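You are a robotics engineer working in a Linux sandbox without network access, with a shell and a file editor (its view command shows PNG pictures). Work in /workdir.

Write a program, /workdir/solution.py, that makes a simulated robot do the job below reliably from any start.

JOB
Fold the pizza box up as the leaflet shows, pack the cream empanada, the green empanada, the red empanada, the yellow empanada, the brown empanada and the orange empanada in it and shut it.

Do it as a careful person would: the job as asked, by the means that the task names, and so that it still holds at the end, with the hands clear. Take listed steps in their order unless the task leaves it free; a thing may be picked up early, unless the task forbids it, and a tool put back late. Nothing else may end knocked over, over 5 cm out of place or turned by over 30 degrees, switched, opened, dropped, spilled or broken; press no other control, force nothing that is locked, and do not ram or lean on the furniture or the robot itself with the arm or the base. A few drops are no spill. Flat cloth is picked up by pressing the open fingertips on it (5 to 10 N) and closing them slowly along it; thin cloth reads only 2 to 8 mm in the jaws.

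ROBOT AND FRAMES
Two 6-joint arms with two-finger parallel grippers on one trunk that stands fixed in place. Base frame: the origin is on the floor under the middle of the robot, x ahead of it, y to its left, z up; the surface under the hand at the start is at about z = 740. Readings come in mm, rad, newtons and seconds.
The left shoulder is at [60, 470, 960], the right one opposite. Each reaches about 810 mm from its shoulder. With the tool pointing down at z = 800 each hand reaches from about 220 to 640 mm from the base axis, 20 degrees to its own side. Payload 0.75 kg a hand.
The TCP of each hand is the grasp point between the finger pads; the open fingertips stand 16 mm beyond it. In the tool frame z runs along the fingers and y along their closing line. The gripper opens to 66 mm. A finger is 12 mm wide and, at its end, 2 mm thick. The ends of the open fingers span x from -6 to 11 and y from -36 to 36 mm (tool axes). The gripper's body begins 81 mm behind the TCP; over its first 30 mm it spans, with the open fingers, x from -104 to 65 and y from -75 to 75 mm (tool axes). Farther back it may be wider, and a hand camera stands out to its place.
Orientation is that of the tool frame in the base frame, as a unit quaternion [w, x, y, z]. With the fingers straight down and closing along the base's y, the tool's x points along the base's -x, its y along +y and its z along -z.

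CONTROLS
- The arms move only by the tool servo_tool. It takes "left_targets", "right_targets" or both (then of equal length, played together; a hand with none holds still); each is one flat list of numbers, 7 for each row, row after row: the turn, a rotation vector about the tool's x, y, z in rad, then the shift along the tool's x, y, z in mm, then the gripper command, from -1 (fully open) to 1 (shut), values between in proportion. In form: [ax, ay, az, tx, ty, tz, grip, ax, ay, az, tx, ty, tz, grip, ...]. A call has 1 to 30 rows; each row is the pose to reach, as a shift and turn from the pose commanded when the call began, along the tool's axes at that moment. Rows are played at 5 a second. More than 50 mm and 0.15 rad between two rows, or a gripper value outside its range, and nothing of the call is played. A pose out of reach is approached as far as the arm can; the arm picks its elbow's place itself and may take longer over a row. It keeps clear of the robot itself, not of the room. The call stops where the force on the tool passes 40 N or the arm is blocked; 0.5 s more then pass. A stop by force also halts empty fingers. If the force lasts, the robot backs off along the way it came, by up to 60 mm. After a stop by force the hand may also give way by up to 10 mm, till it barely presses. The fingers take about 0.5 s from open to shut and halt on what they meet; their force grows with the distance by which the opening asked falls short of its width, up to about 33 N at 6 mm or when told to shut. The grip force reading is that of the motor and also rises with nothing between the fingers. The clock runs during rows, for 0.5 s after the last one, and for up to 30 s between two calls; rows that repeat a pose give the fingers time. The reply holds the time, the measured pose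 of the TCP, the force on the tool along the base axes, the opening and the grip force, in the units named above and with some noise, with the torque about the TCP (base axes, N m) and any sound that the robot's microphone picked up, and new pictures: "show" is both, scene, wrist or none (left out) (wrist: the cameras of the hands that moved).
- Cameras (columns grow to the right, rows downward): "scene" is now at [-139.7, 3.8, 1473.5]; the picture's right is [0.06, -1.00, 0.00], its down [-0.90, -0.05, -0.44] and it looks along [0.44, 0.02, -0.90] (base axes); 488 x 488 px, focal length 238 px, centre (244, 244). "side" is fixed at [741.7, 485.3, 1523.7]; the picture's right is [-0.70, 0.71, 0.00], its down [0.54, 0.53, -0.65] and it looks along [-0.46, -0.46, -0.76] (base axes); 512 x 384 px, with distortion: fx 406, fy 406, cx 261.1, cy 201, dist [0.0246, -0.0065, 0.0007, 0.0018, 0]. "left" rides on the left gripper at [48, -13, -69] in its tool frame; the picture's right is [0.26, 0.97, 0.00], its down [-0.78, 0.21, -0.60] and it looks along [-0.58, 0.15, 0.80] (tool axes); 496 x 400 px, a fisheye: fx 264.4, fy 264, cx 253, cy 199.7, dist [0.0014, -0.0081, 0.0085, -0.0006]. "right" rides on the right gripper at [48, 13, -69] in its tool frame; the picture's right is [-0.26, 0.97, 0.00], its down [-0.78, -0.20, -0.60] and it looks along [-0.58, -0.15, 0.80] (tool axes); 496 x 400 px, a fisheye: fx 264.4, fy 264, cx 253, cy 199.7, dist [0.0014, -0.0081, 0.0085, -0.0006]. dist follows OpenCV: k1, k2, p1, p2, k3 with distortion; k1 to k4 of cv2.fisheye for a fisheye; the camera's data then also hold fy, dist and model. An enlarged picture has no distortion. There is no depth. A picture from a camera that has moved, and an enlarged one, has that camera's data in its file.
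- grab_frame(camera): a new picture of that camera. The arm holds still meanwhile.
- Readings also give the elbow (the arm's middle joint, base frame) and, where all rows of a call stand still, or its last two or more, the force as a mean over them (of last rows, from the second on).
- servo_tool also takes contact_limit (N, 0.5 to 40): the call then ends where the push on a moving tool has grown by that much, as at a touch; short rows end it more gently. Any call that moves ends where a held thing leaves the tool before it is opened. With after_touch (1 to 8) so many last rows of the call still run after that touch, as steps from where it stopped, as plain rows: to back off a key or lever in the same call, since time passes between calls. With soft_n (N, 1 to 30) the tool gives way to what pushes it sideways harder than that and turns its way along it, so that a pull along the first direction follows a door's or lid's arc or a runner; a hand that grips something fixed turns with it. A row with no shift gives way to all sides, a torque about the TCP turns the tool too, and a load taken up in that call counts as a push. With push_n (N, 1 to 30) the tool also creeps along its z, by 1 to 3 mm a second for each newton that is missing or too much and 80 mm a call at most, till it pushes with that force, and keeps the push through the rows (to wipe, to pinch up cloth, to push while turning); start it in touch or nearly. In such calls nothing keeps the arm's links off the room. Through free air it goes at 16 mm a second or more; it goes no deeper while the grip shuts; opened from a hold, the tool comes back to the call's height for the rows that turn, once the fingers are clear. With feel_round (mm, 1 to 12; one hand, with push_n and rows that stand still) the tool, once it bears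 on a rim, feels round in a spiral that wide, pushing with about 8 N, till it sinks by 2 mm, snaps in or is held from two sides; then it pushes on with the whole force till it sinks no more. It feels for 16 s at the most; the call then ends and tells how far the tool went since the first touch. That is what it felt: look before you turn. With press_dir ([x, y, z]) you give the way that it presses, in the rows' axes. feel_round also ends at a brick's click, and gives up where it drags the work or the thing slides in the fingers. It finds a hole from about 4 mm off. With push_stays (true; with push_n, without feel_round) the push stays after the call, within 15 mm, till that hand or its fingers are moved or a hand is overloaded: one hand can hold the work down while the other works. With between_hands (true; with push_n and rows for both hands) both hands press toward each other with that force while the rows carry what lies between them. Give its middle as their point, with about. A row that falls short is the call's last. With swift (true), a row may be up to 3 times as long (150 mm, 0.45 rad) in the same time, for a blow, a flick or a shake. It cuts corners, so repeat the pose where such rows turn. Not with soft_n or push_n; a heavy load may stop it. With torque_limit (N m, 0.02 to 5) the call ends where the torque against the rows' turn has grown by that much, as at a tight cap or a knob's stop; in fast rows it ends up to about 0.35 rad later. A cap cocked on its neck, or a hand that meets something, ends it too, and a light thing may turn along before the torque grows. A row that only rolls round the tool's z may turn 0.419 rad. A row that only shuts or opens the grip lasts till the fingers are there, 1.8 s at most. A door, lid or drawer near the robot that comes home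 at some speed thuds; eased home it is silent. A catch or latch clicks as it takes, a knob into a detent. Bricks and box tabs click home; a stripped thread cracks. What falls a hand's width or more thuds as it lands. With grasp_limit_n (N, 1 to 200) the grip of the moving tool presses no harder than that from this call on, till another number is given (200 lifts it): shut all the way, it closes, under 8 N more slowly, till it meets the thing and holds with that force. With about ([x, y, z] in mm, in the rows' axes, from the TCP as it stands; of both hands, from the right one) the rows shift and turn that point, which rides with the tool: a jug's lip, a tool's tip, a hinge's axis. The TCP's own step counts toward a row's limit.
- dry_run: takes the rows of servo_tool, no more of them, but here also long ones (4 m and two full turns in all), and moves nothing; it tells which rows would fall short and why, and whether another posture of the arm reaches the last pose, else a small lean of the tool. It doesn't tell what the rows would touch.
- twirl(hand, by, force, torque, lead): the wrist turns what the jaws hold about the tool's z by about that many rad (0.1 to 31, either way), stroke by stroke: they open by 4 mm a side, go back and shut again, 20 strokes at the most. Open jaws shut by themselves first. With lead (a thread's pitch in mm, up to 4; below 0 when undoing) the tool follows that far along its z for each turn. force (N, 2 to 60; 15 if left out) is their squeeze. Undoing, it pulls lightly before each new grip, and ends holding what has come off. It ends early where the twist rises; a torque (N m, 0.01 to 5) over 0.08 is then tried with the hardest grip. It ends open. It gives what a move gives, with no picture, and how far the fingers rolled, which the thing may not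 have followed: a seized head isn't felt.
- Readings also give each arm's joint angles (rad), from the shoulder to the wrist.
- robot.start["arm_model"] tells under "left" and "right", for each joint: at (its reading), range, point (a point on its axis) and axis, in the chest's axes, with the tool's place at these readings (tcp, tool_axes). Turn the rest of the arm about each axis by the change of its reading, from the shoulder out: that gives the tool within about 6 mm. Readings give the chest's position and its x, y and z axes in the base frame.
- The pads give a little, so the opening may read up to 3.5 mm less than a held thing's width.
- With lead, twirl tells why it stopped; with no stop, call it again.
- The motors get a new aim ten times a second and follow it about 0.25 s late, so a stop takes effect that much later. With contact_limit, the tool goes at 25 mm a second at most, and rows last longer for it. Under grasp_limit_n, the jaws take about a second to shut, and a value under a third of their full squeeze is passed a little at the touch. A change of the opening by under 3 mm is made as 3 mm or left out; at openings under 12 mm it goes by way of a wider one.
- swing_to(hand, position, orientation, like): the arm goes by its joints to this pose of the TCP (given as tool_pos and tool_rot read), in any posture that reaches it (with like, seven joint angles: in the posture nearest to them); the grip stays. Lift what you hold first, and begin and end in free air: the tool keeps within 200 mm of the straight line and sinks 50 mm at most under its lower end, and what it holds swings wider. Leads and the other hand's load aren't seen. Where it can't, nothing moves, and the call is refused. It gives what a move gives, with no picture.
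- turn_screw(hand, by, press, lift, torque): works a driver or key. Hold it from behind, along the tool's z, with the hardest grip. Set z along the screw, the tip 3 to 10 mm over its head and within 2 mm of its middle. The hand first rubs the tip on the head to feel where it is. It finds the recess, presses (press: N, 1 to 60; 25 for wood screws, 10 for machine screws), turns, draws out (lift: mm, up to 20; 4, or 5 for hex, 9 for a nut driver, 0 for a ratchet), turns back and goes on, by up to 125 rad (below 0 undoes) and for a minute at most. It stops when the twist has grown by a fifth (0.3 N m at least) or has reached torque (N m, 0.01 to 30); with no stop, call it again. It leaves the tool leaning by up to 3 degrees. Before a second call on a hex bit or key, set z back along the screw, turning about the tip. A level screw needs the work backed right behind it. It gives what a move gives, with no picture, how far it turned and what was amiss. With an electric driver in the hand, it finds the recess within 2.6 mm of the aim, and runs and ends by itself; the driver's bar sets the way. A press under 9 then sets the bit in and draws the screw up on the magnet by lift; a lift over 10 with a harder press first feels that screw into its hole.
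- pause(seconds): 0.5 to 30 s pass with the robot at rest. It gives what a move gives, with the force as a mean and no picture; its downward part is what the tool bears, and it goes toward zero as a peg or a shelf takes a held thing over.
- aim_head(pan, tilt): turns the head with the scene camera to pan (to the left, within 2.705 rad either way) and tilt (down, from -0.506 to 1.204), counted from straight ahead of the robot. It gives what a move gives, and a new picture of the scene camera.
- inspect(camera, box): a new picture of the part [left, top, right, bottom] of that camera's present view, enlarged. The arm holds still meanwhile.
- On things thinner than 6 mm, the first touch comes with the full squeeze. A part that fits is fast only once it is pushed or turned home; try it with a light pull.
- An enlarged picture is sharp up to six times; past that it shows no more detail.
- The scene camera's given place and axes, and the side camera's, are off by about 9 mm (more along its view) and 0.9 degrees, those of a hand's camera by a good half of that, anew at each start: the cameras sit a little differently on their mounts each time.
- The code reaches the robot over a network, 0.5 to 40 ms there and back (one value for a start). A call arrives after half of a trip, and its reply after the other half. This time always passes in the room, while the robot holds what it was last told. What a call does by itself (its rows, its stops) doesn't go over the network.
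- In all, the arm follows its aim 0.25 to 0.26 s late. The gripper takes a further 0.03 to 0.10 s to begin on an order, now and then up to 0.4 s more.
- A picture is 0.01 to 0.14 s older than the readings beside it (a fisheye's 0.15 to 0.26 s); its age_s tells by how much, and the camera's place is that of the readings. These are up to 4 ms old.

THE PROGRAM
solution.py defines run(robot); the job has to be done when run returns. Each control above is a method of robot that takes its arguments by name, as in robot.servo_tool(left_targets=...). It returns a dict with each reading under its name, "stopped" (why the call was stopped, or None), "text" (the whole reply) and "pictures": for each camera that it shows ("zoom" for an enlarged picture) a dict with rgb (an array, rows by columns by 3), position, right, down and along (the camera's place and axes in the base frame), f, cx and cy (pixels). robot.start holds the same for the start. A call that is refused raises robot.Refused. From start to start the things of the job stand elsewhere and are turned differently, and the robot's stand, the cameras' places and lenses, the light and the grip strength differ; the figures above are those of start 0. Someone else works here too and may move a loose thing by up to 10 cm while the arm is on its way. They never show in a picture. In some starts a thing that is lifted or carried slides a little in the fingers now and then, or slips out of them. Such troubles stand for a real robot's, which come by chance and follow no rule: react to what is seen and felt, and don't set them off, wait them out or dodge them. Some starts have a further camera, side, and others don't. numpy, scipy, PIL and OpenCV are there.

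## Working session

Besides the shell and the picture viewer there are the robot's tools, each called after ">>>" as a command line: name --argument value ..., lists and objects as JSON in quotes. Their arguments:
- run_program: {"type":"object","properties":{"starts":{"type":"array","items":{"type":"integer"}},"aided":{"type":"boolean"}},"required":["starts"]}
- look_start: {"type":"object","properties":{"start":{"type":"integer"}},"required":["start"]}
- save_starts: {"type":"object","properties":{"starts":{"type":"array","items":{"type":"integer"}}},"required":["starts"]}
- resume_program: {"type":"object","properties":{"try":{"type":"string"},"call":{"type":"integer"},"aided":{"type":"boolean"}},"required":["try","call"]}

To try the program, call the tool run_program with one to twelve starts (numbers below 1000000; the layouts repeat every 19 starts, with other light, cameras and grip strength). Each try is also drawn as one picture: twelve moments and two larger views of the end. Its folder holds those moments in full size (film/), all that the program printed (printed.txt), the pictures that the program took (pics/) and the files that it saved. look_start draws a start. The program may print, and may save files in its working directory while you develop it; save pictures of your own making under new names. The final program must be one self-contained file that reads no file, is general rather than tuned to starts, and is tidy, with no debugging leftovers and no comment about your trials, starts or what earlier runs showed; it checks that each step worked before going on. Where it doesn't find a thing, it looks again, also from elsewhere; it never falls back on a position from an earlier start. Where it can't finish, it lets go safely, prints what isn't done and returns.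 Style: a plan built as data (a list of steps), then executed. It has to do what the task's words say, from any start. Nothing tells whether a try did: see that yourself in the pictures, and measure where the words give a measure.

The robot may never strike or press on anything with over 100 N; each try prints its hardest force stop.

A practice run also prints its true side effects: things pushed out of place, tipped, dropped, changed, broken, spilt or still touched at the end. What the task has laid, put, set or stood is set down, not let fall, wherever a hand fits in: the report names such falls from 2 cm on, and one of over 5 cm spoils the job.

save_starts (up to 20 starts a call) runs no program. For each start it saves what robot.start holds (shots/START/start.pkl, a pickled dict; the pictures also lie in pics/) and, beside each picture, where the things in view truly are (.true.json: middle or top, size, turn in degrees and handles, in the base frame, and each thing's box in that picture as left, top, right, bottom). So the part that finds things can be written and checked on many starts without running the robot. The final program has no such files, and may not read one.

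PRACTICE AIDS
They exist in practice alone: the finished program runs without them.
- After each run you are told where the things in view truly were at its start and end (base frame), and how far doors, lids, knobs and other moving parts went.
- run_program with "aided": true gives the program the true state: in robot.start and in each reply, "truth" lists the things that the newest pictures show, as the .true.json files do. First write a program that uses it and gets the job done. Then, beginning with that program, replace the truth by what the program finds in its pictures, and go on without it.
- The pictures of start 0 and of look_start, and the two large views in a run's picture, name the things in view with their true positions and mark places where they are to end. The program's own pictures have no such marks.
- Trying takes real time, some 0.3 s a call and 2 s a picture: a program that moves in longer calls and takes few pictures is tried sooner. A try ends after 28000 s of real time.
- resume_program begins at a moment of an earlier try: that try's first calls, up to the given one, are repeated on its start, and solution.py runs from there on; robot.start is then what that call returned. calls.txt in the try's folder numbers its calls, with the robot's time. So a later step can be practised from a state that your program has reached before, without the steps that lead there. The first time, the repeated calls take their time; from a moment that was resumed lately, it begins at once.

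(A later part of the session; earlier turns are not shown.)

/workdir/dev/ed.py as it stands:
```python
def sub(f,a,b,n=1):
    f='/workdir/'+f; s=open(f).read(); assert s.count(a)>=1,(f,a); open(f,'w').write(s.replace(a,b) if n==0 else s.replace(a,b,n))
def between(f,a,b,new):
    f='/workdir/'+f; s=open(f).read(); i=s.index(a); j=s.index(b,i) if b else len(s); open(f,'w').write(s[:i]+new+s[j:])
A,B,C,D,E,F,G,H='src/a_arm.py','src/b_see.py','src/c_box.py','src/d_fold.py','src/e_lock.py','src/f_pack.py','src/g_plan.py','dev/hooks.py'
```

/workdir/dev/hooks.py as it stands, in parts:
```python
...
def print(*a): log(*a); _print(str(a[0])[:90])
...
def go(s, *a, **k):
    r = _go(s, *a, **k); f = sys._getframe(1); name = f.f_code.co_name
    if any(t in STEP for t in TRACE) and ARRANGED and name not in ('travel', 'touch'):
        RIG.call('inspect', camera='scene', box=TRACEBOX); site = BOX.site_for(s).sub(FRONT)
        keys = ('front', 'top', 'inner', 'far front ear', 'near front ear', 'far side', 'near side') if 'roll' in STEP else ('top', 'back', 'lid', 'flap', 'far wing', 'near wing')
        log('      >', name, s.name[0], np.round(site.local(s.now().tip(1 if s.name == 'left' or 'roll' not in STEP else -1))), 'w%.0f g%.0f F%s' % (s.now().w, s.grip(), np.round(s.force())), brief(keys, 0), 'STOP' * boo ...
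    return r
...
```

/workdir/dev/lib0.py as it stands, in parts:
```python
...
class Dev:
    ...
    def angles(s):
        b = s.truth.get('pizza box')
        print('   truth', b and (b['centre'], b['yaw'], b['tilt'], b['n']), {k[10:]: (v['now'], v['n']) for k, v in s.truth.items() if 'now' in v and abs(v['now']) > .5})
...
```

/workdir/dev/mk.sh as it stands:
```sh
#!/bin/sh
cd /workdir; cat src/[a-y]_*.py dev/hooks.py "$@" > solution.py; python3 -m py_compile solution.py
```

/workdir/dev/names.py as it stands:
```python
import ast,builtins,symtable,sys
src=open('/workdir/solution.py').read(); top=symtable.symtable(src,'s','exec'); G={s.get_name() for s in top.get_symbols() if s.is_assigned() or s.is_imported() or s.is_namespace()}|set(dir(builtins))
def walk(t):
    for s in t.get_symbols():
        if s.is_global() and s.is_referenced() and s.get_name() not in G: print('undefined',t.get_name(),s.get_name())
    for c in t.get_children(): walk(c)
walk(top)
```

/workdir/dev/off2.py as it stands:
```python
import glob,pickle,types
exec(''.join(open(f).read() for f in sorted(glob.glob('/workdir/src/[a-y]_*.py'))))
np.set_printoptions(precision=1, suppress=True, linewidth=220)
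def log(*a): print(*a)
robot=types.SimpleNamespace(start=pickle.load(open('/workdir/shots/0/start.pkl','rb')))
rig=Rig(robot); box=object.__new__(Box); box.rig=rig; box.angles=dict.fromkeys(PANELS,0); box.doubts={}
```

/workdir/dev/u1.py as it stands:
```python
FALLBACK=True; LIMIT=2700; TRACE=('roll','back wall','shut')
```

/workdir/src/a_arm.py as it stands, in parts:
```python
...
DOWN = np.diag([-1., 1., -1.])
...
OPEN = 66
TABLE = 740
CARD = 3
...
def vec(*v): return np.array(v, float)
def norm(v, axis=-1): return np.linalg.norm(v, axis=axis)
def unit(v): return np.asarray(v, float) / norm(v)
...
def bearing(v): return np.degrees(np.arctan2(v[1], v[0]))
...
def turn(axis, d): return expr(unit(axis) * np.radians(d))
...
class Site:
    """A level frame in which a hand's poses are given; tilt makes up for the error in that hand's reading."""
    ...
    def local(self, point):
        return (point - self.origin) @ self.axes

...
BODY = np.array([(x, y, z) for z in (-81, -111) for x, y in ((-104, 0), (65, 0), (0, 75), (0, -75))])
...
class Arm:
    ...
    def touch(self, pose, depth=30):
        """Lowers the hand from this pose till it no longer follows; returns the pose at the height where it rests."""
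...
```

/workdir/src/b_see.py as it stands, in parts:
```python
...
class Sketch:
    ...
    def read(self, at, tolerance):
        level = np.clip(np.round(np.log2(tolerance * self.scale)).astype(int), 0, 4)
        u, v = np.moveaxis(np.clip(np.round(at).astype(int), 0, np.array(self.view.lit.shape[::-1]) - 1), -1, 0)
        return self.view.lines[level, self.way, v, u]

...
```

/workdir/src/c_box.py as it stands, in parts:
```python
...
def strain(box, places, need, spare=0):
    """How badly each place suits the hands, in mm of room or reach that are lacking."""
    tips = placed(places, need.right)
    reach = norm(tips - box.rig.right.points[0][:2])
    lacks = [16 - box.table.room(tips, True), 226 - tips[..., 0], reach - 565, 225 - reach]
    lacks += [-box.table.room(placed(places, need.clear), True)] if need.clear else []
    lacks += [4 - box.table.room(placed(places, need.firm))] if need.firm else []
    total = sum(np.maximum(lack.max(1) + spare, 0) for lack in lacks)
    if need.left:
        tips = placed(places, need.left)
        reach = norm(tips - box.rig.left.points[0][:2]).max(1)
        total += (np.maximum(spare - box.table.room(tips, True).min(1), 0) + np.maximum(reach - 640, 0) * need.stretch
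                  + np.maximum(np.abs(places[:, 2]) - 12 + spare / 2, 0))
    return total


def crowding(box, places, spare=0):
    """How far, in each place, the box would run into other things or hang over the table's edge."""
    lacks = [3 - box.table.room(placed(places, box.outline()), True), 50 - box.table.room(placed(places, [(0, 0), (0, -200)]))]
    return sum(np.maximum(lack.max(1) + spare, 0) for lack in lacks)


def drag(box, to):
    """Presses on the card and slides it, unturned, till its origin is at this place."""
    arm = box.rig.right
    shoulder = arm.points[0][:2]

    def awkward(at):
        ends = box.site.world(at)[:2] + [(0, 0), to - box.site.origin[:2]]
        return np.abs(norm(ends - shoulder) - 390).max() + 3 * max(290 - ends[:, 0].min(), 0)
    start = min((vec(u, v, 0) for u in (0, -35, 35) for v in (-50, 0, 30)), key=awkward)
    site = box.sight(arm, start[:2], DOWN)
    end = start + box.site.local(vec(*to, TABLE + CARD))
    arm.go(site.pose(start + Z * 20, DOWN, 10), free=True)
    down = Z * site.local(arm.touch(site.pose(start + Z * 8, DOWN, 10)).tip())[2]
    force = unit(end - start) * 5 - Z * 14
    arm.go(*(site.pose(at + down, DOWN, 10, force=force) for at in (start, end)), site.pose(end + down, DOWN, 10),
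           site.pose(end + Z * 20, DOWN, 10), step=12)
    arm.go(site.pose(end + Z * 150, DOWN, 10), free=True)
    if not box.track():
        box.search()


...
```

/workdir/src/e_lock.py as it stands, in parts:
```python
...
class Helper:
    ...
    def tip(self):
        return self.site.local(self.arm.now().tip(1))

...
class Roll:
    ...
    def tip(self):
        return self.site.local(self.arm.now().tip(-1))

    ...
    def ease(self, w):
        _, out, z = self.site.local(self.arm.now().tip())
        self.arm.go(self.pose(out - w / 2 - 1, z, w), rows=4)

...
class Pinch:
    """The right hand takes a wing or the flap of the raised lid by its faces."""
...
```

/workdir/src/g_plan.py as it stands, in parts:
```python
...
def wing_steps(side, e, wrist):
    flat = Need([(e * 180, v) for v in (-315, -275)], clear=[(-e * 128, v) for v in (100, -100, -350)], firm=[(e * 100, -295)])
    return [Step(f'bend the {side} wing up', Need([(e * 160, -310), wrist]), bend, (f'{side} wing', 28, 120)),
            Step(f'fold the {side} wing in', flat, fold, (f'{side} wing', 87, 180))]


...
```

```bash
cd /workdir && python3 - <<'E'
exec(open('dev/ed.py').read())
sub(C,"np.maximum(reach - 640, 0) * need.stretch\n","np.maximum(reach - 640, 0) * need.stretch\n")
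sub(C,"                  + np.maximum(np.abs(places[:, 2]) - 12 + spare / 2, 0))","                  + np.maximum(reach - 690, 0) + np.maximum(np.abs(places[:, 2]) - 12 + spare / 2, 0))")
between(C,"    end = start + box.site.local(vec(*to, TABLE + CARD))","    arm.go(site.pose(end + Z * 150",'''    here, yaw = box.site.origin[:2], bearing(box.site.axes[:, 0])

    def scraping(via):
        places = np.r_[np.linspace(here, via, 6), np.linspace(via, to, 6)]
        return crowding(box, np.c_[places, [yaw] * 12], 5).max() + (norm(via - here) + norm(to - via)) / 20
    via = min(((here + to) / 2, vec(here[0], to[1]), vec(to[0], here[1])), key=scraping)
    middle, end = (start + box.site.local(vec(*at, TABLE + CARD)) for at in (via, to))
    arm.go(site.pose(start + Z * 20, DOWN, 10), free=True)
    down = Z * site.local(arm.touch(site.pose(start + Z * 8, DOWN, 10)).tip())[2]
    arm.go(*(site.pose(at + down, DOWN, 10, force=unit(b - a + Z / 99) * 5 - Z * 14) for a, b in ((start, middle), (middle, end)) for at in (a, b)),
           site.pose(end + down, DOWN, 10), site.pose(end + Z * 20, DOWN, 10), step=12)
''')
E
python3 dev/plansim.py | grep -E "^ 8"; python3 - <<'E'
exec(open('/workdir/dev/off2.py').read())
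box.angles['back']=12
for name,at in (('far wing',(350,-210)),('near wing',(460,-180)),('flap',(460,-180))):
    box.site=Site(vec(*at,743)); p=Pinch(box,name)
    upright=p.pose(80,OPEN); R = turn(np.cross(upright.R[:, 2], -Z), np.degrees(np.arccos(-upright.R[2, 2])) / 2) @ upright.R
    pose=box.site.pose(vec(p.edge[0],-340,200)+R[:,0]*(1,1,0)*50,R,OPEN); e,q=p.arm.ease([pose,p.pose(0,60,55)]); print(name,'sight z',np.round(R[:,2],2),'x',np.round(R[:,0],2),'ease %.2f'%e,q,p.posture)
    for a,w,off in ((0,60,55),(0,60,0),(38,3,0),(80,3,0),(120,3,0)):
        P=p.pose(a,w,off); print('  ',a,[box.site.local(P.tip(f)) for f in (1,-1)],'body',np.round(box.site.local(P.p+BODY[:4]@P.R.T)).tolist())
E
echo "FALLBACK=True; LIMIT=5000; TRACE=('roll','back wall','shut','wing up','flap')" > dev/u1.py; sh dev/mk.sh dev/u1.py; python3 dev/names.py
```

```text
 8 cov  35  lfbe:d(420,-388,-6) tnbei:d(452,-412,-6) rfwo:d(308,-292,-6)!3/12L693 tfbei:d(372,-284,-6) bbwu:dsd(276,-236,24)!12/0L625 bfwu:ds(276,-284,0) bnwu:d(428,-340,0) rbw:d(300,-292,0)L686 sbts:sd(276,-140,12)!51/37L531 moves 13
far wing sight z [-0.1  0.4 -0.9] x [0.1 0.9 0.4] ease 0.10 [-0.3  0.4  1.4  0.4  1.5  1.3] [-0.5  1.1  0.9  0.6  2.   1.7]
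   0 [array([ 150.4, -354.5,   39.4]), array([ 113.5, -344.7,   85.7])] body [[96.0, -491.0, 64.0], [211.0, -390.0, 134.0], [213.0, -441.0, 49.0], [120.0, -417.0, 165.0]]
   0 [array([ 128.8, -311.5,   13. ]), array([  91.8, -301.6,   59.2])] body [[74.0, -448.0, 37.0], [189.0, -347.0, 108.0], [191.0, -398.0, 23.0], [99.0, -373.0, 138.0]]
   38 [array([ 110.5, -303.8,   49.3]), array([ 108.7, -303.3,   51.6])] body [[73.0, -445.0, 51.0], [188.0, -344.0, 122.0], [190.0, -395.0, 37.0], [98.0, -370.0, 153.0]]
   80 [array([ 101.3, -302.3,   55.9]), array([  98.3, -302.2,   56.5])] body [[92.0, -447.0, 40.0], [117.0, -335.0, 164.0], [181.0, -381.0, 104.0], [34.0, -375.0, 129.0]]
   120 [array([  90.3, -302.5,   55.1]), array([  87.7, -302.8,   53.6])] body [[112.0, -447.0, 44.0], [39.0, -338.0, 150.0], [132.0, -372.0, 146.0], [2.0, -387.0, 73.0]]
near wing sight z [ 0.1  0.4 -0.9] x [-0.1  0.9  0.4] ease 0.70 [-0.4 -0.2  2.2  0.4  1.3  0.9] [-0.9  0.5  2.3  1.   1.2 -0.8]
   0 [array([-113.5, -344.7,   85.7]), array([-150.4, -354.5,   39.4])] body [[-96.0, -491.0, 64.0], [-211.0, -390.0, 134.0], [-120.0, -417.0, 165.0], [-213.0, -441.0, 49.0]]
   0 [array([ -91.8, -301.6,   59.2]), array([-128.8, -311.5,   13. ])] body [[-74.0, -448.0, 37.0], [-189.0, -347.0, 108.0], [-99.0, -373.0, 138.0], [-191.0, -398.0, 23.0]]
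   38 [array([-108.7, -303.3,   51.6]), array([-110.5, -303.8,   49.3])] body [[-73.0, -445.0, 51.0], [-188.0, -344.0, 122.0], [-98.0, -370.0, 153.0], [-190.0, -395.0, 37.0]]
   80 [array([ -98.3, -302.2,   56.5]), array([-101.3, -302.3,   55.9])] body [[-92.0, -447.0, 40.0], [-117.0, -335.0, 164.0], [-34.0, -375.0, 129.0], [-181.0, -381.0, 104.0]]
   120 [array([ -87.7, -302.8,   53.6]), array([ -90.3, -302.5,   55.1])] body [[-112.0, -447.0, 44.0], [-39.0, -338.0, 150.0], [-2.0, -387.0, 73.0], [-132.0, -372.0, 146.0]]
flap sight z [ 0. -0. -1.] x [-1. -0. -0.] ease 0.58 [-0.1  0.1  1.9 -0.   1.2 -0.1] [-0.6  0.6  1.5  0.6  1.4 -0.8]
   0 [array([   0. , -377.6,  108.7]), array([   0. , -423.6,   70.2])] body [[109.0, -463.0, 164.0], [-60.0, -463.0, 164.0], [5.0, -405.0, 212.0], [5.0, -520.0, 116.0]]
   0 [array([   0. , -342.2,   66.6]), array([   0. , -388.2,   28. ])] body [[109.0, -428.0, 122.0], [-60.0, -428.0, 122.0], [5.0, -370.0, 170.0], [5.0, -485.0, 73.0]]
   38 [array([   0. , -360.4,   62.5]), array([   0. , -362.7,   60.5])] body [[109.0, -424.0, 136.0], [-60.0, -424.0, 136.0], [5.0, -366.0, 184.0], [5.0, -481.0, 88.0]]
   80 [array([   0. , -350.5,   64.7]), array([   0. , -353.5,   64.8])] body [[109.0, -349.0, 162.0], [-60.0, -349.0, 162.0], [5.0, -274.0, 159.0], [5.0, -424.0, 164.0]]
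   120 [array([   0. , -342. ,   60.2]), array([   0. , -344.3,   62.2])] body [[109.0, -278.0, 133.0], [-60.0, -278.0, 133.0], [5.0, -222.0, 83.0], [5.0, -334.0, 183.0]]
```

```bash
cd /workdir && python3 - <<'E'
exec(open('dev/ed.py').read())
sub(C,"+ np.maximum(reach - 690, 0) + ","+ np.maximum(reach - 690, 0) / 8 + ")
sub(G,"wing', 28, 120)","wing', 28, 112)")
E
python3 dev/plansim.py | grep -E "^ 8"; sh dev/mk.sh dev/u1.py; python3 dev/names.py
```

```text
 8 cov  35  lfbe:d(420,-388,-6) tnbei:d(452,-412,-6) rfwo:d(308,-316,-6)!3/0L716 tfbei:d(380,-292,-6) bbwu:(380,-292,-6)!7/0L722 bfwu:d(364,-284,-6) bnwu:d(492,-300,-6) rbw:sd(300,-292,0)L686 sbts:sd(356,-292,-4)!20/0L710 moves 10
```

>>> run_program --starts '[21,24,26,28,30,33,34,35]' --aided true

```text
start 21: the program ran to its end; ended at 2297 s after 1707 calls; force stops 3, the hardest at 43 N; side effects: none; picture: runs/117_start21/film.png
truly, at the start (base frame, mm): pizza box middle [468.0, -434.0, 741.0], turned -177.0 degrees; empanada middle [375.0, 42.0, 754.0], turned -64.0 degrees; pizza box inside top [469.0, -436.0, 743.0], turned -177.0 degrees; empanada middle [338.0, 133.0, 754.0], turned -74.0 degrees; empanada middle [447.0, 70.0, 754.0], turned -71.0 degrees; empanada middle [411.0, 162.0, 754.0], turned -61.0 degrees; empanada middle [520.0, 100.0, 754.0], turned -63.0 degrees; empanada middle [483.0, 191.0, 754.0], turned -72.0 degrees; pizza box right front ear middle [335.0, -310.0, 741.0], turned to -0.0 degrees (shut 90.0, open 0.0); pizza box inner wall middle [457.0, -250.0, 741.0], turned to 0.0 degrees (shut 90.0, open 0.0); baking sheet middle [428.0, 116.0, 744.0], turned -68.0 degrees; pizza box wall top middle [459.0, -276.0, 741.0], turned to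 0.0 degrees (shut 90.0, open 0.0); pizza box front wall middle [461.0, -304.0, 741.0], turned to -0.0 degrees (shut 90.0, open 0.0); pizza box right side middle [343.0, -442.0, 741.0], turned to 0.0 degrees (shut 90.0, open 0.0); pizza box left front ear middle [586.0, -295.0, 741.0], turned to -0.0 degrees (shut 90.0, open 0.0)
truly, at the end (base frame, mm): pizza box middle [298.0, -467.0, 742.0], turned 178.0 degrees; empanada middle [375.0, 42.0, 754.0], turned -64.0 degrees; pizza box inside top [298.0, -469.0, 743.0], turned 178.0 degrees; empanada middle [338.0, 133.0, 754.0], turned -74.0 degrees; empanada middle [447.0, 70.0, 754.0], turned -71.0 degrees; empanada middle [411.0, 162.0, 754.0], turned -61.0 degrees; empanada middle [520.0, 100.0, 754.0], turned -63.0 degrees; empanada middle [483.0, 191.0, 754.0], turned -72.0 degrees; pizza box left back ear middle [379.0, -582.0, 772.0], turned to 70.4 degrees (shut 90.0, open 0.0); pizza box right back ear middle [210.0, -576.0, 772.0], turned to 72.2 degrees (shut 90.0, open 0.0); pizza box back wall middle [294.0, -598.0, 741.0], turned to -0.0 degrees (shut 90.0, open 0.0); pizza box lid middle [290.0, -723.0, 741.0], turned to 0.0 degrees (shut 90.0, open 0.0); right succulent trough middle [535.0, 485.0, 798.0], turned -90.0 degrees; pizza box left side middle [407.0, -470.0, 765.0], turned to 72.9 degrees (shut 90.0, open 0.0); pizza box right side middle [189.0, -464.0, 765.0], turned to 72.2 degrees (shut 90.0, open 0.0); pizza box left lid wing middle [406.0, -730.0, 742.0], turned to 0.1 degrees (shut 90.0, open 0.0)
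truly, parts that move: pizza box right front ear turns from 90 (shut) to 0 (open) degrees: -0 at the start, -0 to 151.1 on the way, 75.9 at the end; pizza box inner wall turns from 90 (shut) to 0 (open) degrees: 0 at the start, -0.2 to 150.9 on the way, 24.8 at the end; pizza box wall top turns from 90 (shut) to 0 (open) degrees: 0 at the start, -5.9 to 14.3 on the way, -0.1 at the end; pizza box front wall turns from 90 (shut) to 0 (open) degrees: -0 at the start, -6.4 to 2.2 on the way, 0 at the end; pizza box right side turns from 90 (shut) to 0 (open) degrees: 0 at the start, -0.1 to 122.2 on the way, 72.2 at the end; pizza box left front ear turns from 90 (shut) to 0 (open) degrees: -0 at the start, -1.4 to 141.3 on the way, 70.6 at the end; pizza box right back ear turns from 90 (shut) to 0 (open) degrees: 0 at the start, -1.2 to 144.8 on the way, 72.2 at the end; pizza box right lid wing turns from 90 (shut) to 0 (open) degrees: 0 at the start, 0 to 0.1 on the way, 0.1 at the end
Stopped, because the front does not stay up. Not done: raise the front wall; roll the fron
7 troubles

start 24: the program ran to its end; ended at 394 s after 272 calls; force stops 0; side effects: none; picture: runs/117_start24/film.png
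truly, at the start (base frame, mm): pizza box middle [477.0, -319.0, 741.0], turned 142.0 degrees; empanada middle [405.0, 211.0, 754.0], turned -143.0 degrees; pizza box inside top [476.0, -320.0, 743.0], turned 142.0 degrees; empanada middle [487.0, 265.0, 754.0], turned -153.0 degrees; empanada middle [447.0, 145.0, 754.0], turned -150.0 degrees; empanada middle [530.0, 199.0, 754.0], turned -140.0 degrees; empanada middle [490.0, 80.0, 754.0], turned -142.0 degrees; empanada middle [572.0, 134.0, 754.0], turned -151.0 degrees; baking sheet middle [488.0, 174.0, 744.0], turned -147.0 degrees; pizza box right side middle [378.0, -241.0, 741.0], turned to 0.0 degrees (shut 90.0, open 0.0); pizza box right front ear middle [459.0, -137.0, 741.0], turned to 0.0 degrees (shut 90.0, open 0.0); pizza box right back ear middle [298.0, -344.0, 741.0], turned to 0.0 degrees (shut 90.0, open 0.0); pizza box front wall middle [557.0, -215.0, 741.0], turned to -0.0 degrees (shut 90.0, open 0.0); pizza box wall top middle [574.0, -194.0, 741.0], turned to 0.0 degrees (shut 90.0, open 0.0); pizza box inner wall middle [591.0, -172.0, 741.0], turned to 0.0 degrees (shut 90.0, open 0.0); pizza box back wall middle [397.0, -422.0, 741.0], turned to -0.0 degrees (shut 90.0, open 0.0)
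truly, at the end (base frame, mm): pizza box middle [363.0, -303.0, 742.0], turned 79.0 degrees; empanada middle [405.0, 211.0, 754.0], turned -143.0 degrees; pizza box inside top [361.0, -302.0, 743.0], turned 79.0 degrees; empanada middle [487.0, 265.0, 754.0], turned -153.0 degrees; empanada middle [447.0, 145.0, 754.0], turned -150.0 degrees; empanada middle [530.0, 199.0, 754.0], turned -140.0 degrees; empanada middle [490.0, 80.0, 754.0], turned -142.0 degrees; empanada middle [572.0, 134.0, 754.0], turned -151.0 degrees; pizza box left side middle [343.0, -409.0, 765.0], turned to 73.9 degrees (shut 90.0, open 0.0); pizza box left back ear middle [215.0, -384.0, 765.0], turned to 1.4 degrees (shut 90.0, open 0.0); pizza box left front ear middle [473.0, -434.0, 765.0], turned to -0.4 degrees (shut 90.0, open 0.0); baking sheet middle [488.0, 174.0, 744.0], turned -147.0 degrees; right succulent trough middle [635.0, 585.0, 798.0], turned -90.0 degrees
truly, parts that move: pizza box right side turns from 90 (shut) to 0 (open) degrees: 0 at the start, -0.1 to 144.7 on the way, 79 at the end; pizza box right front ear turns from 90 (shut) to 0 (open) degrees: 0 at the start, -19.9 to 85.3 on the way, 35.5 at the end; pizza box right back ear turns from 90 (shut) to 0 (open) degrees: 0 at the start, -18.9 to 5.7 on the way, -4.5 at the end; pizza box front wall turns from 90 (shut) to 0 (open) degrees: -0 at the start, -0 to 2.1 on the way, 0.1 at the end; pizza box wall top turns from 90 (shut) to 0 (open) degrees: 0 at the start, 0 to 0.9 on the way, 0.1 at the end; pizza box inner wall turns from 90 (shut) to 0 (open) degrees: 0 at the start, 0 to 1.3 on the way, 1.1 at the end; pizza box back wall turns from 90 (shut) to 0 (open) degrees: -0 at the start, -6.1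 to 6.1 on the way, -2.5 at the end; pizza box lid flap turns from 90 (shut) to 0 (open) degrees: 0 at the start, 0 to 0 on the way, -0 at the end
Stopped, because the box is not to be seen. Not done: turn the near front ear in; turn the
4 troubles

start 26: the program ran to its end; ended at 1037 s after 748 calls; force stops 10, the hardest at 50 N; side effects: none; picture: runs/117_start26/film.png
truly, at the start (base frame, mm): pizza box middle [482.0, -235.0, 741.0], turned -160.0 degrees; empanada middle [377.0, 183.0, 754.0], turned -141.0 degrees; pizza box inside top [483.0, -237.0, 743.0], turned -160.0 degrees; empanada middle [458.0, 239.0, 754.0], turned -151.0 degrees; empanada middle [421.0, 119.0, 754.0], turned -148.0 degrees; empanada middle [503.0, 175.0, 754.0], turned -138.0 degrees; empanada middle [466.0, 55.0, 754.0], turned -140.0 degrees; empanada middle [547.0, 111.0, 754.0], turned -149.0 degrees; pizza box right front ear middle [318.0, -155.0, 741.0], turned to -0.0 degrees (shut 90.0, open 0.0); pizza box inner wall middle [418.0, -62.0, 741.0], turned to 0.0 degrees (shut 90.0, open 0.0); pizza box wall top middle [427.0, -87.0, 741.0], turned to 0.0 degrees (shut 90.0, open 0.0); pizza box front wall middle [437.0, -113.0, 741.0], turned to -0.0 degrees (shut 90.0, open 0.0); baking sheet middle [461.0, 148.0, 744.0], turned -145.0 degrees; pizza box right side middle [364.0, -279.0, 741.0], turned to 0.0 degrees (shut 90.0, open 0.0); pizza box left front ear middle [554.0, -68.0, 741.0], turned to -0.0 degrees (shut 90.0, open 0.0)
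truly, at the end (base frame, mm): pizza box middle [-364.0, -283.0, 66.0], turned 69.0 degrees; empanada middle [377.0, 183.0, 754.0], turned -141.0 degrees; empanada middle [458.0, 239.0, 754.0], turned -151.0 degrees; empanada middle [421.0, 119.0, 754.0], turned -148.0 degrees; empanada middle [503.0, 175.0, 754.0], turned -138.0 degrees; empanada middle [466.0, 55.0, 754.0], turned -140.0 degrees; empanada middle [547.0, 111.0, 754.0], turned -149.0 degrees; baking sheet middle [461.0, 148.0, 744.0], turned -145.0 degrees
truly, parts that move: pizza box right front ear turns from 90 (shut) to 0 (open) degrees: -0 at the start, -6.4 to 148.1 on the way, 77.3 at the end; pizza box inner wall turns from 90 (shut) to 0 (open) degrees: 0 at the start, -47.2 to 153.3 on the way, -5.6 at the end; pizza box wall top turns from 90 (shut) to 0 (open) degrees: 0 at the start, -10.3 to 14.8 on the way, 1.1 at the end; pizza box front wall turns from 90 (shut) to 0 (open) degrees: -0 at the start, -0.3 to 98.7 on the way, 30.3 at the end; pizza box right side turns from 90 (shut) to 0 (open) degrees: 0 at the start, 0 to 140 on the way, 76.2 at the end; pizza box left front ear turns from 90 (shut) to 0 (open) degrees: -0 at the start, -11.9 to 141.6 on the way, 75.3 at the end; pizza box right lid wing turns from 90 (shut) to 0 (open) degrees: 0 at the start, 0 to 0.1 on the way, 0.1 at the end; pizza box right back ear turns from 90 (shut) to 0 (open) degrees: 0 at the start, -6.5 to 147.8 on the way, 74.1 at the end
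Stopped, because the box is not where it was. Not done: roll the front wall over; tuck the
5 troubles

start 28: the program ran to its end; ended at 1777 s after 1354 calls; force stops 23, the hardest at 62 N; side effects: none; picture: runs/117_start28/film.png
truly, at the start (base frame, mm): pizza box middle [360.0, -299.0, 741.0], turned -151.0 degrees; empanada middle [499.0, 275.0, 754.0], turned 100.0 degrees; pizza box inside top [361.0, -300.0, 743.0], turned -151.0 degrees; empanada middle [509.0, 177.0, 754.0], turned 90.0 degrees; empanada middle [421.0, 267.0, 754.0], turned 93.0 degrees; empanada middle [431.0, 168.0, 754.0], turned 103.0 degrees; empanada middle [344.0, 259.0, 754.0], turned 101.0 degrees; empanada middle [354.0, 160.0, 754.0], turned 92.0 degrees; pizza box inner wall middle [269.0, -137.0, 741.0], turned to 0.0 degrees (shut 90.0, open 0.0); pizza box wall top middle [283.0, -161.0, 741.0], turned to 0.0 degrees (shut 90.0, open 0.0); pizza box front wall middle [296.0, -185.0, 741.0], turned to -0.0 degrees (shut 90.0, open 0.0); pizza box left front ear middle [405.0, -122.0, 741.0], turned to -0.0 degrees (shut 90.0, open 0.0); pizza box right front ear middle [186.0, -245.0, 741.0], turned to -0.0 degrees (shut 90.0, open 0.0); pizza box left side middle [470.0, -237.0, 741.0], turned to 0.0 degrees (shut 90.0, open 0.0); pizza box right side middle [251.0, -360.0, 741.0], turned to 0.0 degrees (shut 90.0, open 0.0); baking sheet middle [428.0, 218.0, 744.0], turned 96.0 degrees
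truly, at the end (base frame, mm): pizza box middle [318.0, -279.0, 742.0], turned 177.0 degrees; empanada middle [499.0, 275.0, 754.0], turned 100.0 degrees; pizza box inside top [318.0, -281.0, 743.0], turned 177.0 degrees; empanada middle [509.0, 177.0, 754.0], turned 90.0 degrees; empanada middle [421.0, 267.0, 754.0], turned 93.0 degrees; empanada middle [431.0, 168.0, 754.0], turned 103.0 degrees; empanada middle [344.0, 259.0, 754.0], turned 101.0 degrees; empanada middle [354.0, 160.0, 754.0], turned 92.0 degrees; pizza box lid flap middle [297.0, -656.0, 742.0], turned to 0.3 degrees (shut 90.0, open 0.0); pizza box lid middle [304.0, -535.0, 741.0], turned to 0.0 degrees (shut 90.0, open 0.0); pizza box left lid wing middle [419.0, -545.0, 742.0], turned to 0.7 degrees (shut 90.0, open 0.0); pizza box right lid wing middle [188.0, -532.0, 742.0], turned to 0.3 degrees (shut 90.0, open 0.0); baking sheet middle [428.0, 218.0, 744.0], turned 96.0 degrees; pizza box left back ear middle [395.0, -396.0, 771.0], turned to 70.7 degrees (shut 90.0, open 0.0); pizza box right back ear middle [228.0, -385.0, 772.0], turned to 73.1 degrees (shut 90.0, open 0.0); pizza box back wall middle [310.0, -410.0, 741.0], turned to -0.0 degrees (shut 90.0, open 0.0)
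truly, parts that move: pizza box inner wall turns from 90 (shut) to 0 (open) degrees: 0 at the start, 0 to 155 on the way, 71.7 at the end; pizza box wall top turns from 90 (shut) to 0 (open) degrees: 0 at the start, -13.8 to 14.9 on the way, -0.1 at the end; pizza box front wall turns from 90 (shut) to 0 (open) degrees: -0 at the start, -9.6 to 98.6 on the way, 22.3 at the end; pizza box left front ear turns from 90 (shut) to 0 (open) degrees: -0 at the start, -5.8 to 138.8 on the way, 70.8 at the end; pizza box right front ear turns from 90 (shut) to 0 (open) degrees: -0 at the start, -15.5 to 129.3 on the way, 76.2 at the end; pizza box left side turns from 90 (shut) to 0 (open) degrees: 0 at the start, -0.1 to 138.9 on the way, 74.2 at the end; pizza box right side turns from 90 (shut) to 0 (open) degrees: 0 at the start, -0.1 to 143.1 on the way, 73.3 at the end; pizza box right lid wing turns from 90 (shut) to 0 (open) degrees: 0 at the start, 0 to 0.3 on the way, 0.3 at the end
Stopped, because the box is not where it was. Not done: roll the front wall over; tuck the
7 troubles

start 30: the program ran to its end; ended at 883 s after 634 calls; force stops 3, the hardest at 46 N; side effects: pz box inner is still touched; pz box lid is still touched; pz box right side is still touched; picture: runs/117_start30/film.png
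truly, at the start (base frame, mm): pizza box middle [366.0, -150.0, 741.0], turned 178.0 degrees; empanada middle [599.0, 167.0, 754.0], turned 46.0 degrees; pizza box inside top [366.0, -151.0, 743.0], turned 178.0 degrees; empanada middle [526.0, 101.0, 754.0], turned 36.0 degrees; empanada middle [547.0, 225.0, 754.0], turned 39.0 degrees; empanada middle [473.0, 159.0, 754.0], turned 49.0 degrees; empanada middle [495.0, 283.0, 754.0], turned 47.0 degrees; empanada middle [422.0, 218.0, 754.0], turned 38.0 degrees; pizza box front wall middle [372.0, -19.0, 741.0], turned to -0.0 degrees (shut 90.0, open 0.0); pizza box wall top middle [373.0, 8.0, 741.0], turned to 0.0 degrees (shut 90.0, open 0.0); pizza box right front ear middle [246.0, -12.0, 741.0], turned to -0.0 degrees (shut 90.0, open 0.0); pizza box right side middle [240.0, -144.0, 741.0], turned to 0.0 degrees (shut 90.0, open 0.0); pizza box inner wall middle [374.0, 35.0, 741.0], turned to 0.0 degrees (shut 90.0, open 0.0); pizza box left front ear middle [497.0, -23.0, 741.0], turned to -0.0 degrees (shut 90.0, open 0.0); pizza box left side middle [491.0, -155.0, 741.0], turned to 0.0 degrees (shut 90.0, open 0.0); baking sheet middle [511.0, 191.0, 744.0], turned 42.0 degrees
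truly, at the end (base frame, mm): pizza box middle [305.0, -294.0, 839.0], turned 160.0 degrees; empanada middle [602.0, 171.0, 754.0], turned 47.0 degrees; pizza box inside top [304.0, -295.0, 840.0], turned 160.0 degrees; empanada middle [529.0, 104.0, 754.0], turned 37.0 degrees; empanada middle [549.0, 228.0, 754.0], turned 40.0 degrees; empanada middle [476.0, 161.0, 754.0], turned 50.0 degrees; empanada middle [496.0, 285.0, 754.0], turned 48.0 degrees; empanada middle [423.0, 218.0, 754.0], turned 39.0 degrees; pizza box inner wall middle [303.0, -175.0, 924.0], turned to -48.6 degrees (shut 90.0, open 0.0); pizza box wall top middle [306.0, -193.0, 906.0], turned to -2.6 degrees (shut 90.0, open 0.0); pizza box front wall middle [319.0, -192.0, 882.0], turned to 86.8 degrees (shut 90.0, open 0.0); pizza box left front ear middle [385.0, -222.0, 927.0], turned to 88.2 degrees (shut 90.0, open 0.0); pizza box right front ear middle [258.0, -175.0, 848.0], turned to 89.5 degrees (shut 90.0, open 0.0); pizza box left side middle [388.0, -329.0, 908.0], turned to 65.9 degrees (shut 90.0, open 0.0); pizza box right side middle [209.0, -264.0, 815.0], turned to 91.9 degrees (shut 90.0, open 0.0); pizza box left back ear middle [337.0, -428.0, 884.0], turned to 72.7 degrees (shut 90.0, open 0.0)
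truly, parts that move: pizza box front wall turns from 90 (shut) to 0 (open) degrees: -0 at the start, -0.4 to 96.8 on the way, 86.8 at the end; pizza box wall top turns from 90 (shut) to 0 (open) degrees: 0 at the start, -7.6 to 15 on the way, -2.6 at the end; pizza box right front ear turns from 90 (shut) to 0 (open) degrees: -0 at the start, -24.6 to 133.8 on the way, 89.5 at the end; pizza box right side turns from 90 (shut) to 0 (open) degrees: 0 at the start, -0.1 to 145.2 on the way, 91.9 at the end; pizza box inner wall turns from 90 (shut) to 0 (open) degrees: 0 at the start, -49 to 154.7 on the way, -48.6 at the end; pizza box left front ear turns from 90 (shut) to 0 (open) degrees: -0 at the start, -15.7 to 138.6 on the way, 88.2 at the end; pizza box left side turns from 90 (shut) to 0 (open) degrees: 0 at the start, -0.1 to 142.5 on the way, 65.9 at the end; pizza box back wall turns from 90 (shut) to 0 (open) degrees: -0 at the start, -0.7 to 5.5 on the way, -0 at the end
Stopped, because it found no way there; nothing moved. Not done: roll the front wall over;
CRASH Refused(got["refused"])
Refused: it found no way there; nothing moved
4 troubles

start 33: the program ran to its end; ended at 165 s after 153 calls; force stops 0; side effects: none; picture: runs/117_start33/film.png
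truly, at the start (base frame, mm): pizza box middle [379.0, -256.0, 742.0], turned 167.0 degrees; empanada middle [325.0, 106.0, 756.0], turned -159.0 degrees; pizza box inside top [379.0, -258.0, 743.0], turned 167.0 degrees; empanada middle [419.0, 134.0, 755.0], turned -169.0 degrees; empanada middle [347.0, 31.0, 757.0], turned -166.0 degrees; empanada middle [442.0, 59.0, 756.0], turned -156.0 degrees; empanada middle [369.0, -44.0, 757.0], turned -158.0 degrees; empanada middle [464.0, -16.0, 757.0], turned -167.0 degrees; pizza box front wall middle [409.0, -129.0, 742.0], turned to 0.0 degrees (shut 90.0, open 0.0); pizza box left side middle [502.0, -285.0, 742.0], turned to -0.0 degrees (shut 90.0, open 0.0); pizza box right side middle [257.0, -227.0, 742.0], turned to 0.0 degrees (shut 90.0, open 0.0); pizza box wall top middle [416.0, -102.0, 742.0], turned to -0.0 degrees (shut 90.0, open 0.0); pizza box back wall middle [349.0, -384.0, 742.0], turned to 0.0 degrees (shut 90.0, open 0.0); baking sheet middle [394.0, 46.0, 746.0], turned -163.0 degrees; pizza box inner wall middle [422.0, -76.0, 742.0], turned to -0.0 degrees (shut 90.0, open 0.0); pizza box left front ear middle [532.0, -156.0, 742.0], turned to -0.0 degrees (shut 90.0, open 0.0)
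truly, at the end (base frame, mm): pizza box middle [348.0, -302.0, 742.0], turned 158.0 degrees; empanada middle [314.0, 118.0, 755.0], turned -160.0 degrees; pizza box inside top [347.0, -304.0, 743.0], turned 158.0 degrees; empanada middle [408.0, 146.0, 755.0], turned -170.0 degrees; empanada middle [335.0, 43.0, 756.0], turned -167.0 degrees; empanada middle [430.0, 71.0, 756.0], turned -157.0 degrees; empanada middle [357.0, -31.0, 757.0], turned -159.0 degrees; empanada middle [452.0, -4.0, 757.0], turned -168.0 degrees; pizza box left lid wing middle [357.0, -586.0, 742.0], turned to 0.0 degrees (shut 90.0, open 0.0); pizza box lid flap middle [205.0, -651.0, 741.0], turned to 0.0 degrees (shut 90.0, open 0.0); pizza box lid middle [251.0, -539.0, 742.0], turned to 0.0 degrees (shut 90.0, open 0.0); pizza box left back ear middle [415.0, -470.0, 742.0], turned to 0.0 degrees (shut 90.0, open 0.0); pizza box right lid wing middle [142.0, -498.0, 741.0], turned to 0.0 degrees (shut 90.0, open 0.0); pizza box back wall middle [298.0, -423.0, 742.0], turned to -0.0 degrees (shut 90.0, open 0.0); right succulent trough middle [585.0, 535.0, 798.0], turned -90.0 degrees; pizza box right back ear middle [182.0, -375.0, 742.0], turned to 0.1 degrees (shut 90.0, open 0.0)
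truly, parts that move: pizza box front wall turns from 90 (shut) to 0 (open) degrees: 0 at the start, 0 to 0 on the way, 0 at the end; pizza box left side turns from 90 (shut) to 0 (open) degrees: -0 at the start, -0 to -0 on the way, 0 at the end; pizza box right side turns from 90 (shut) to 0 (open) degrees: 0 at the start, 0 to 0.1 on the way, 0.1 at the end; pizza box wall top turns from 90 (shut) to 0 (open) degrees: -0 at the start, -0 to -0 on the way, -0 at the end; pizza box back wall turns from 90 (shut) to 0 (open) degrees: 0 at the start, 0 to 0 on the way, -0 at the end; pizza box inner wall turns from 90 (shut) to 0 (open) degrees: -0 at the start, -0 to -0 on the way, -0 at the end; pizza box left front ear turns from 90 (shut) to 0 (open) degrees: -0 at the start, -0 to -0 on the way, 0 at the end; pizza box right front ear turns from 90 (shut) to 0 (open) degrees: -0 at the start, -0 to -0 on the way, 0 at the end
Stopped, because the sheet still lies on the blank. Not done: draw the blank clear of the 
4 troubles

start 34: the program ran to its end; ended at 1052 s after 796 calls; force stops 2, the hardest at 46 N; side effects: none; picture: runs/117_start34/film.png
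truly, at the start (base frame, mm): pizza box middle [461.0, -187.0, 741.0], turned 173.0 degrees; empanada middle [414.0, 131.0, 754.0], turned -107.0 degrees; pizza box inside top [461.0, -189.0, 743.0], turned 173.0 degrees; empanada middle [449.0, 224.0, 754.0], turned -117.0 degrees; empanada middle [487.0, 104.0, 754.0], turned -114.0 degrees; empanada middle [522.0, 196.0, 754.0], turned -104.0 degrees; empanada middle [560.0, 76.0, 754.0], turned -106.0 degrees; empanada middle [595.0, 169.0, 754.0], turned -115.0 degrees; pizza box right front ear middle [352.0, -41.0, 741.0], turned to -0.0 degrees (shut 90.0, open 0.0); pizza box right side middle [337.0, -173.0, 741.0], turned to 0.0 degrees (shut 90.0, open 0.0); pizza box front wall middle [476.0, -57.0, 741.0], turned to -0.0 degrees (shut 90.0, open 0.0); pizza box wall top middle [479.0, -30.0, 741.0], turned to 0.0 degrees (shut 90.0, open 0.0); pizza box inner wall middle [482.0, -3.0, 741.0], turned to 0.0 degrees (shut 90.0, open 0.0); baking sheet middle [503.0, 151.0, 744.0], turned -111.0 degrees; pizza box right back ear middle [322.0, -302.0, 741.0], turned to 0.0 degrees (shut 90.0, open 0.0); pizza box back wall middle [447.0, -317.0, 741.0], turned to -0.0 degrees (shut 90.0, open 0.0)
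truly, at the end (base frame, mm): pizza box middle [452.0, -322.0, 741.0], turned -170.0 degrees; empanada middle [414.0, 131.0, 754.0], turned -107.0 degrees; pizza box inside top [453.0, -324.0, 743.0], turned -170.0 degrees; empanada middle [449.0, 224.0, 754.0], turned -117.0 degrees; empanada middle [487.0, 104.0, 754.0], turned -114.0 degrees; empanada middle [522.0, 196.0, 754.0], turned -104.0 degrees; empanada middle [560.0, 76.0, 754.0], turned -106.0 degrees; empanada middle [595.0, 169.0, 754.0], turned -115.0 degrees; pizza box right lid wing middle [381.0, -598.0, 742.0], turned to 0.9 degrees (shut 90.0, open 0.0); pizza box right back ear middle [386.0, -445.0, 773.0], turned to 75.4 degrees (shut 90.0, open 0.0); pizza box lid middle [495.0, -575.0, 742.0], turned to -0.0 degrees (shut 90.0, open 0.0); pizza box lid flap middle [515.0, -695.0, 742.0], turned to 0.1 degrees (shut 90.0, open 0.0); pizza box back wall middle [474.0, -451.0, 742.0], turned to 0.0 degrees (shut 90.0, open 0.0); pizza box right side middle [343.0, -341.0, 764.0], turned to 68.4 degrees (shut 90.0, open 0.0); baking sheet middle [503.0, 151.0, 744.0], turned -111.0 degrees; right succulent trough middle [585.0, 635.0, 798.0], turned -90.0 degrees
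truly, parts that move: pizza box right front ear turns from 90 (shut) to 0 (open) degrees: -0 at the start, -0.1 to 145.7 on the way, 73.9 at the end; pizza box right side turns from 90 (shut) to 0 (open) degrees: 0 at the start, -0.1 to 134.1 on the way, 68.4 at the end; pizza box front wall turns from 90 (shut) to 0 (open) degrees: -0 at the start, -0.2 to 98.4 on the way, 52.1 at the end; pizza box wall top turns from 90 (shut) to 0 (open) degrees: 0 at the start, -1.4 to 16.5 on the way, 4.5 at the end; pizza box inner wall turns from 90 (shut) to 0 (open) degrees: 0 at the start, 0 to 150.7 on the way, 34.8 at the end; pizza box right back ear turns from 90 (shut) to 0 (open) degrees: 0 at the start, -1.3 to 150 on the way, 75.4 at the end; pizza box back wall turns from 90 (shut) to 0 (open) degrees: -0 at the start, -8.8 to 6.2 on the way, 0 at the end; pizza box left front ear turns from 90 (shut) to 0 (open) degrees: -0 at the start, -5.7 to 146.5 on the way, 74 at the end
Stopped, because the box is not where it was. Not done: roll the front wall over; tuck the
5 troubles

start 35: the program ran to its end; ended at 1188 s after 906 calls; force stops 9, the hardest at 49 N; side effects: none; picture: runs/117_start35/film.png
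truly, at the start (base frame, mm): pizza box middle [378.0, -296.0, 741.0], turned 151.0 degrees; empanada middle [421.0, 47.0, 754.0], turned 6.0 degrees; pizza box inside top [377.0, -298.0, 743.0], turned 151.0 degrees; empanada middle [323.0, 44.0, 754.0], turned -4.0 degrees; empanada middle [419.0, 125.0, 754.0], turned -1.0 degrees; empanada middle [320.0, 122.0, 754.0], turned 9.0 degrees; empanada middle [416.0, 203.0, 754.0], turned 7.0 degrees; empanada middle [318.0, 200.0, 754.0], turned -2.0 degrees; pizza box right front ear middle [332.0, -120.0, 741.0], turned to -0.0 degrees (shut 90.0, open 0.0); pizza box front wall middle [441.0, -182.0, 741.0], turned to -0.0 degrees (shut 90.0, open 0.0); pizza box wall top middle [454.0, -158.0, 741.0], turned to 0.0 degrees (shut 90.0, open 0.0); pizza box inner wall middle [467.0, -134.0, 741.0], turned to 0.0 degrees (shut 90.0, open 0.0); pizza box right side middle [268.0, -236.0, 741.0], turned to 0.0 degrees (shut 90.0, open 0.0); pizza box left front ear middle [552.0, -241.0, 741.0], turned to -0.0 degrees (shut 90.0, open 0.0); pizza box left side middle [488.0, -357.0, 741.0], turned to 0.0 degrees (shut 90.0, open 0.0); baking sheet middle [370.0, 122.0, 744.0], turned 2.0 degrees
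truly, at the end (base frame, mm): pizza box middle [451.0, -391.0, 742.0], turned 179.0 degrees; empanada middle [421.0, 47.0, 754.0], turned 6.0 degrees; pizza box inside top [451.0, -392.0, 743.0], turned 179.0 degrees; empanada middle [324.0, 47.0, 754.0], turned -7.0 degrees; empanada middle [419.0, 125.0, 754.0], turned -1.0 degrees; empanada middle [320.0, 122.0, 754.0], turned 9.0 degrees; empanada middle [416.0, 203.0, 754.0], turned 7.0 degrees; empanada middle [318.0, 200.0, 754.0], turned -2.0 degrees; pizza box right lid wing middle [331.0, -648.0, 742.0], turned to 1.3 degrees (shut 90.0, open 0.0); pizza box right back ear middle [366.0, -501.0, 772.0], turned to 71.0 degrees (shut 90.0, open 0.0); pizza box lid middle [447.0, -647.0, 741.0], turned to -0.0 degrees (shut 90.0, open 0.0); pizza box back wall middle [449.0, -521.0, 742.0], turned to 0.0 degrees (shut 90.0, open 0.0); pizza box lid flap middle [446.0, -768.0, 742.0], turned to 0.2 degrees (shut 90.0, open 0.0); pizza box right side middle [343.0, -389.0, 765.0], turned to 72.8 degrees (shut 90.0, open 0.0); pizza box left back ear middle [543.0, -505.0, 775.0], turned to 68.4 degrees (shut 90.0, open 0.0); baking sheet middle [370.0, 122.0, 744.0], turned 2.0 degrees
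truly, parts that move: pizza box right front ear turns from 90 (shut) to 0 (open) degrees: -0 at the start, -20.6 to 128.6 on the way, 72.1 at the end; pizza box front wall turns from 90 (shut) to 0 (open) degrees: -0 at the start, -6.4 to 99.1 on the way, 13.8 at the end; pizza box wall top turns from 90 (shut) to 0 (open) degrees: 0 at the start, -9.5 to 15.5 on the way, -1.5 at the end; pizza box inner wall turns from 90 (shut) to 0 (open) degrees: 0 at the start, -16.3 to 154.8 on the way, 12.1 at the end; pizza box right side turns from 90 (shut) to 0 (open) degrees: 0 at the start, -0.1 to 143 on the way, 72.8 at the end; pizza box left front ear turns from 90 (shut) to 0 (open) degrees: -0 at the start, -3 to 144.5 on the way, 59.1 at the end; pizza box left side turns from 90 (shut) to 0 (open) degrees: 0 at the start, -0.1 to 137.1 on the way, 57 at the end; pizza box right back ear turns from 90 (shut) to 0 (open) degrees: 0 at the start, -19.8 to 124.9 on the way, 71 at the end
Stopped, because the box could not be slid into reach. Not done: roll the front wall over;
4 troubles
```

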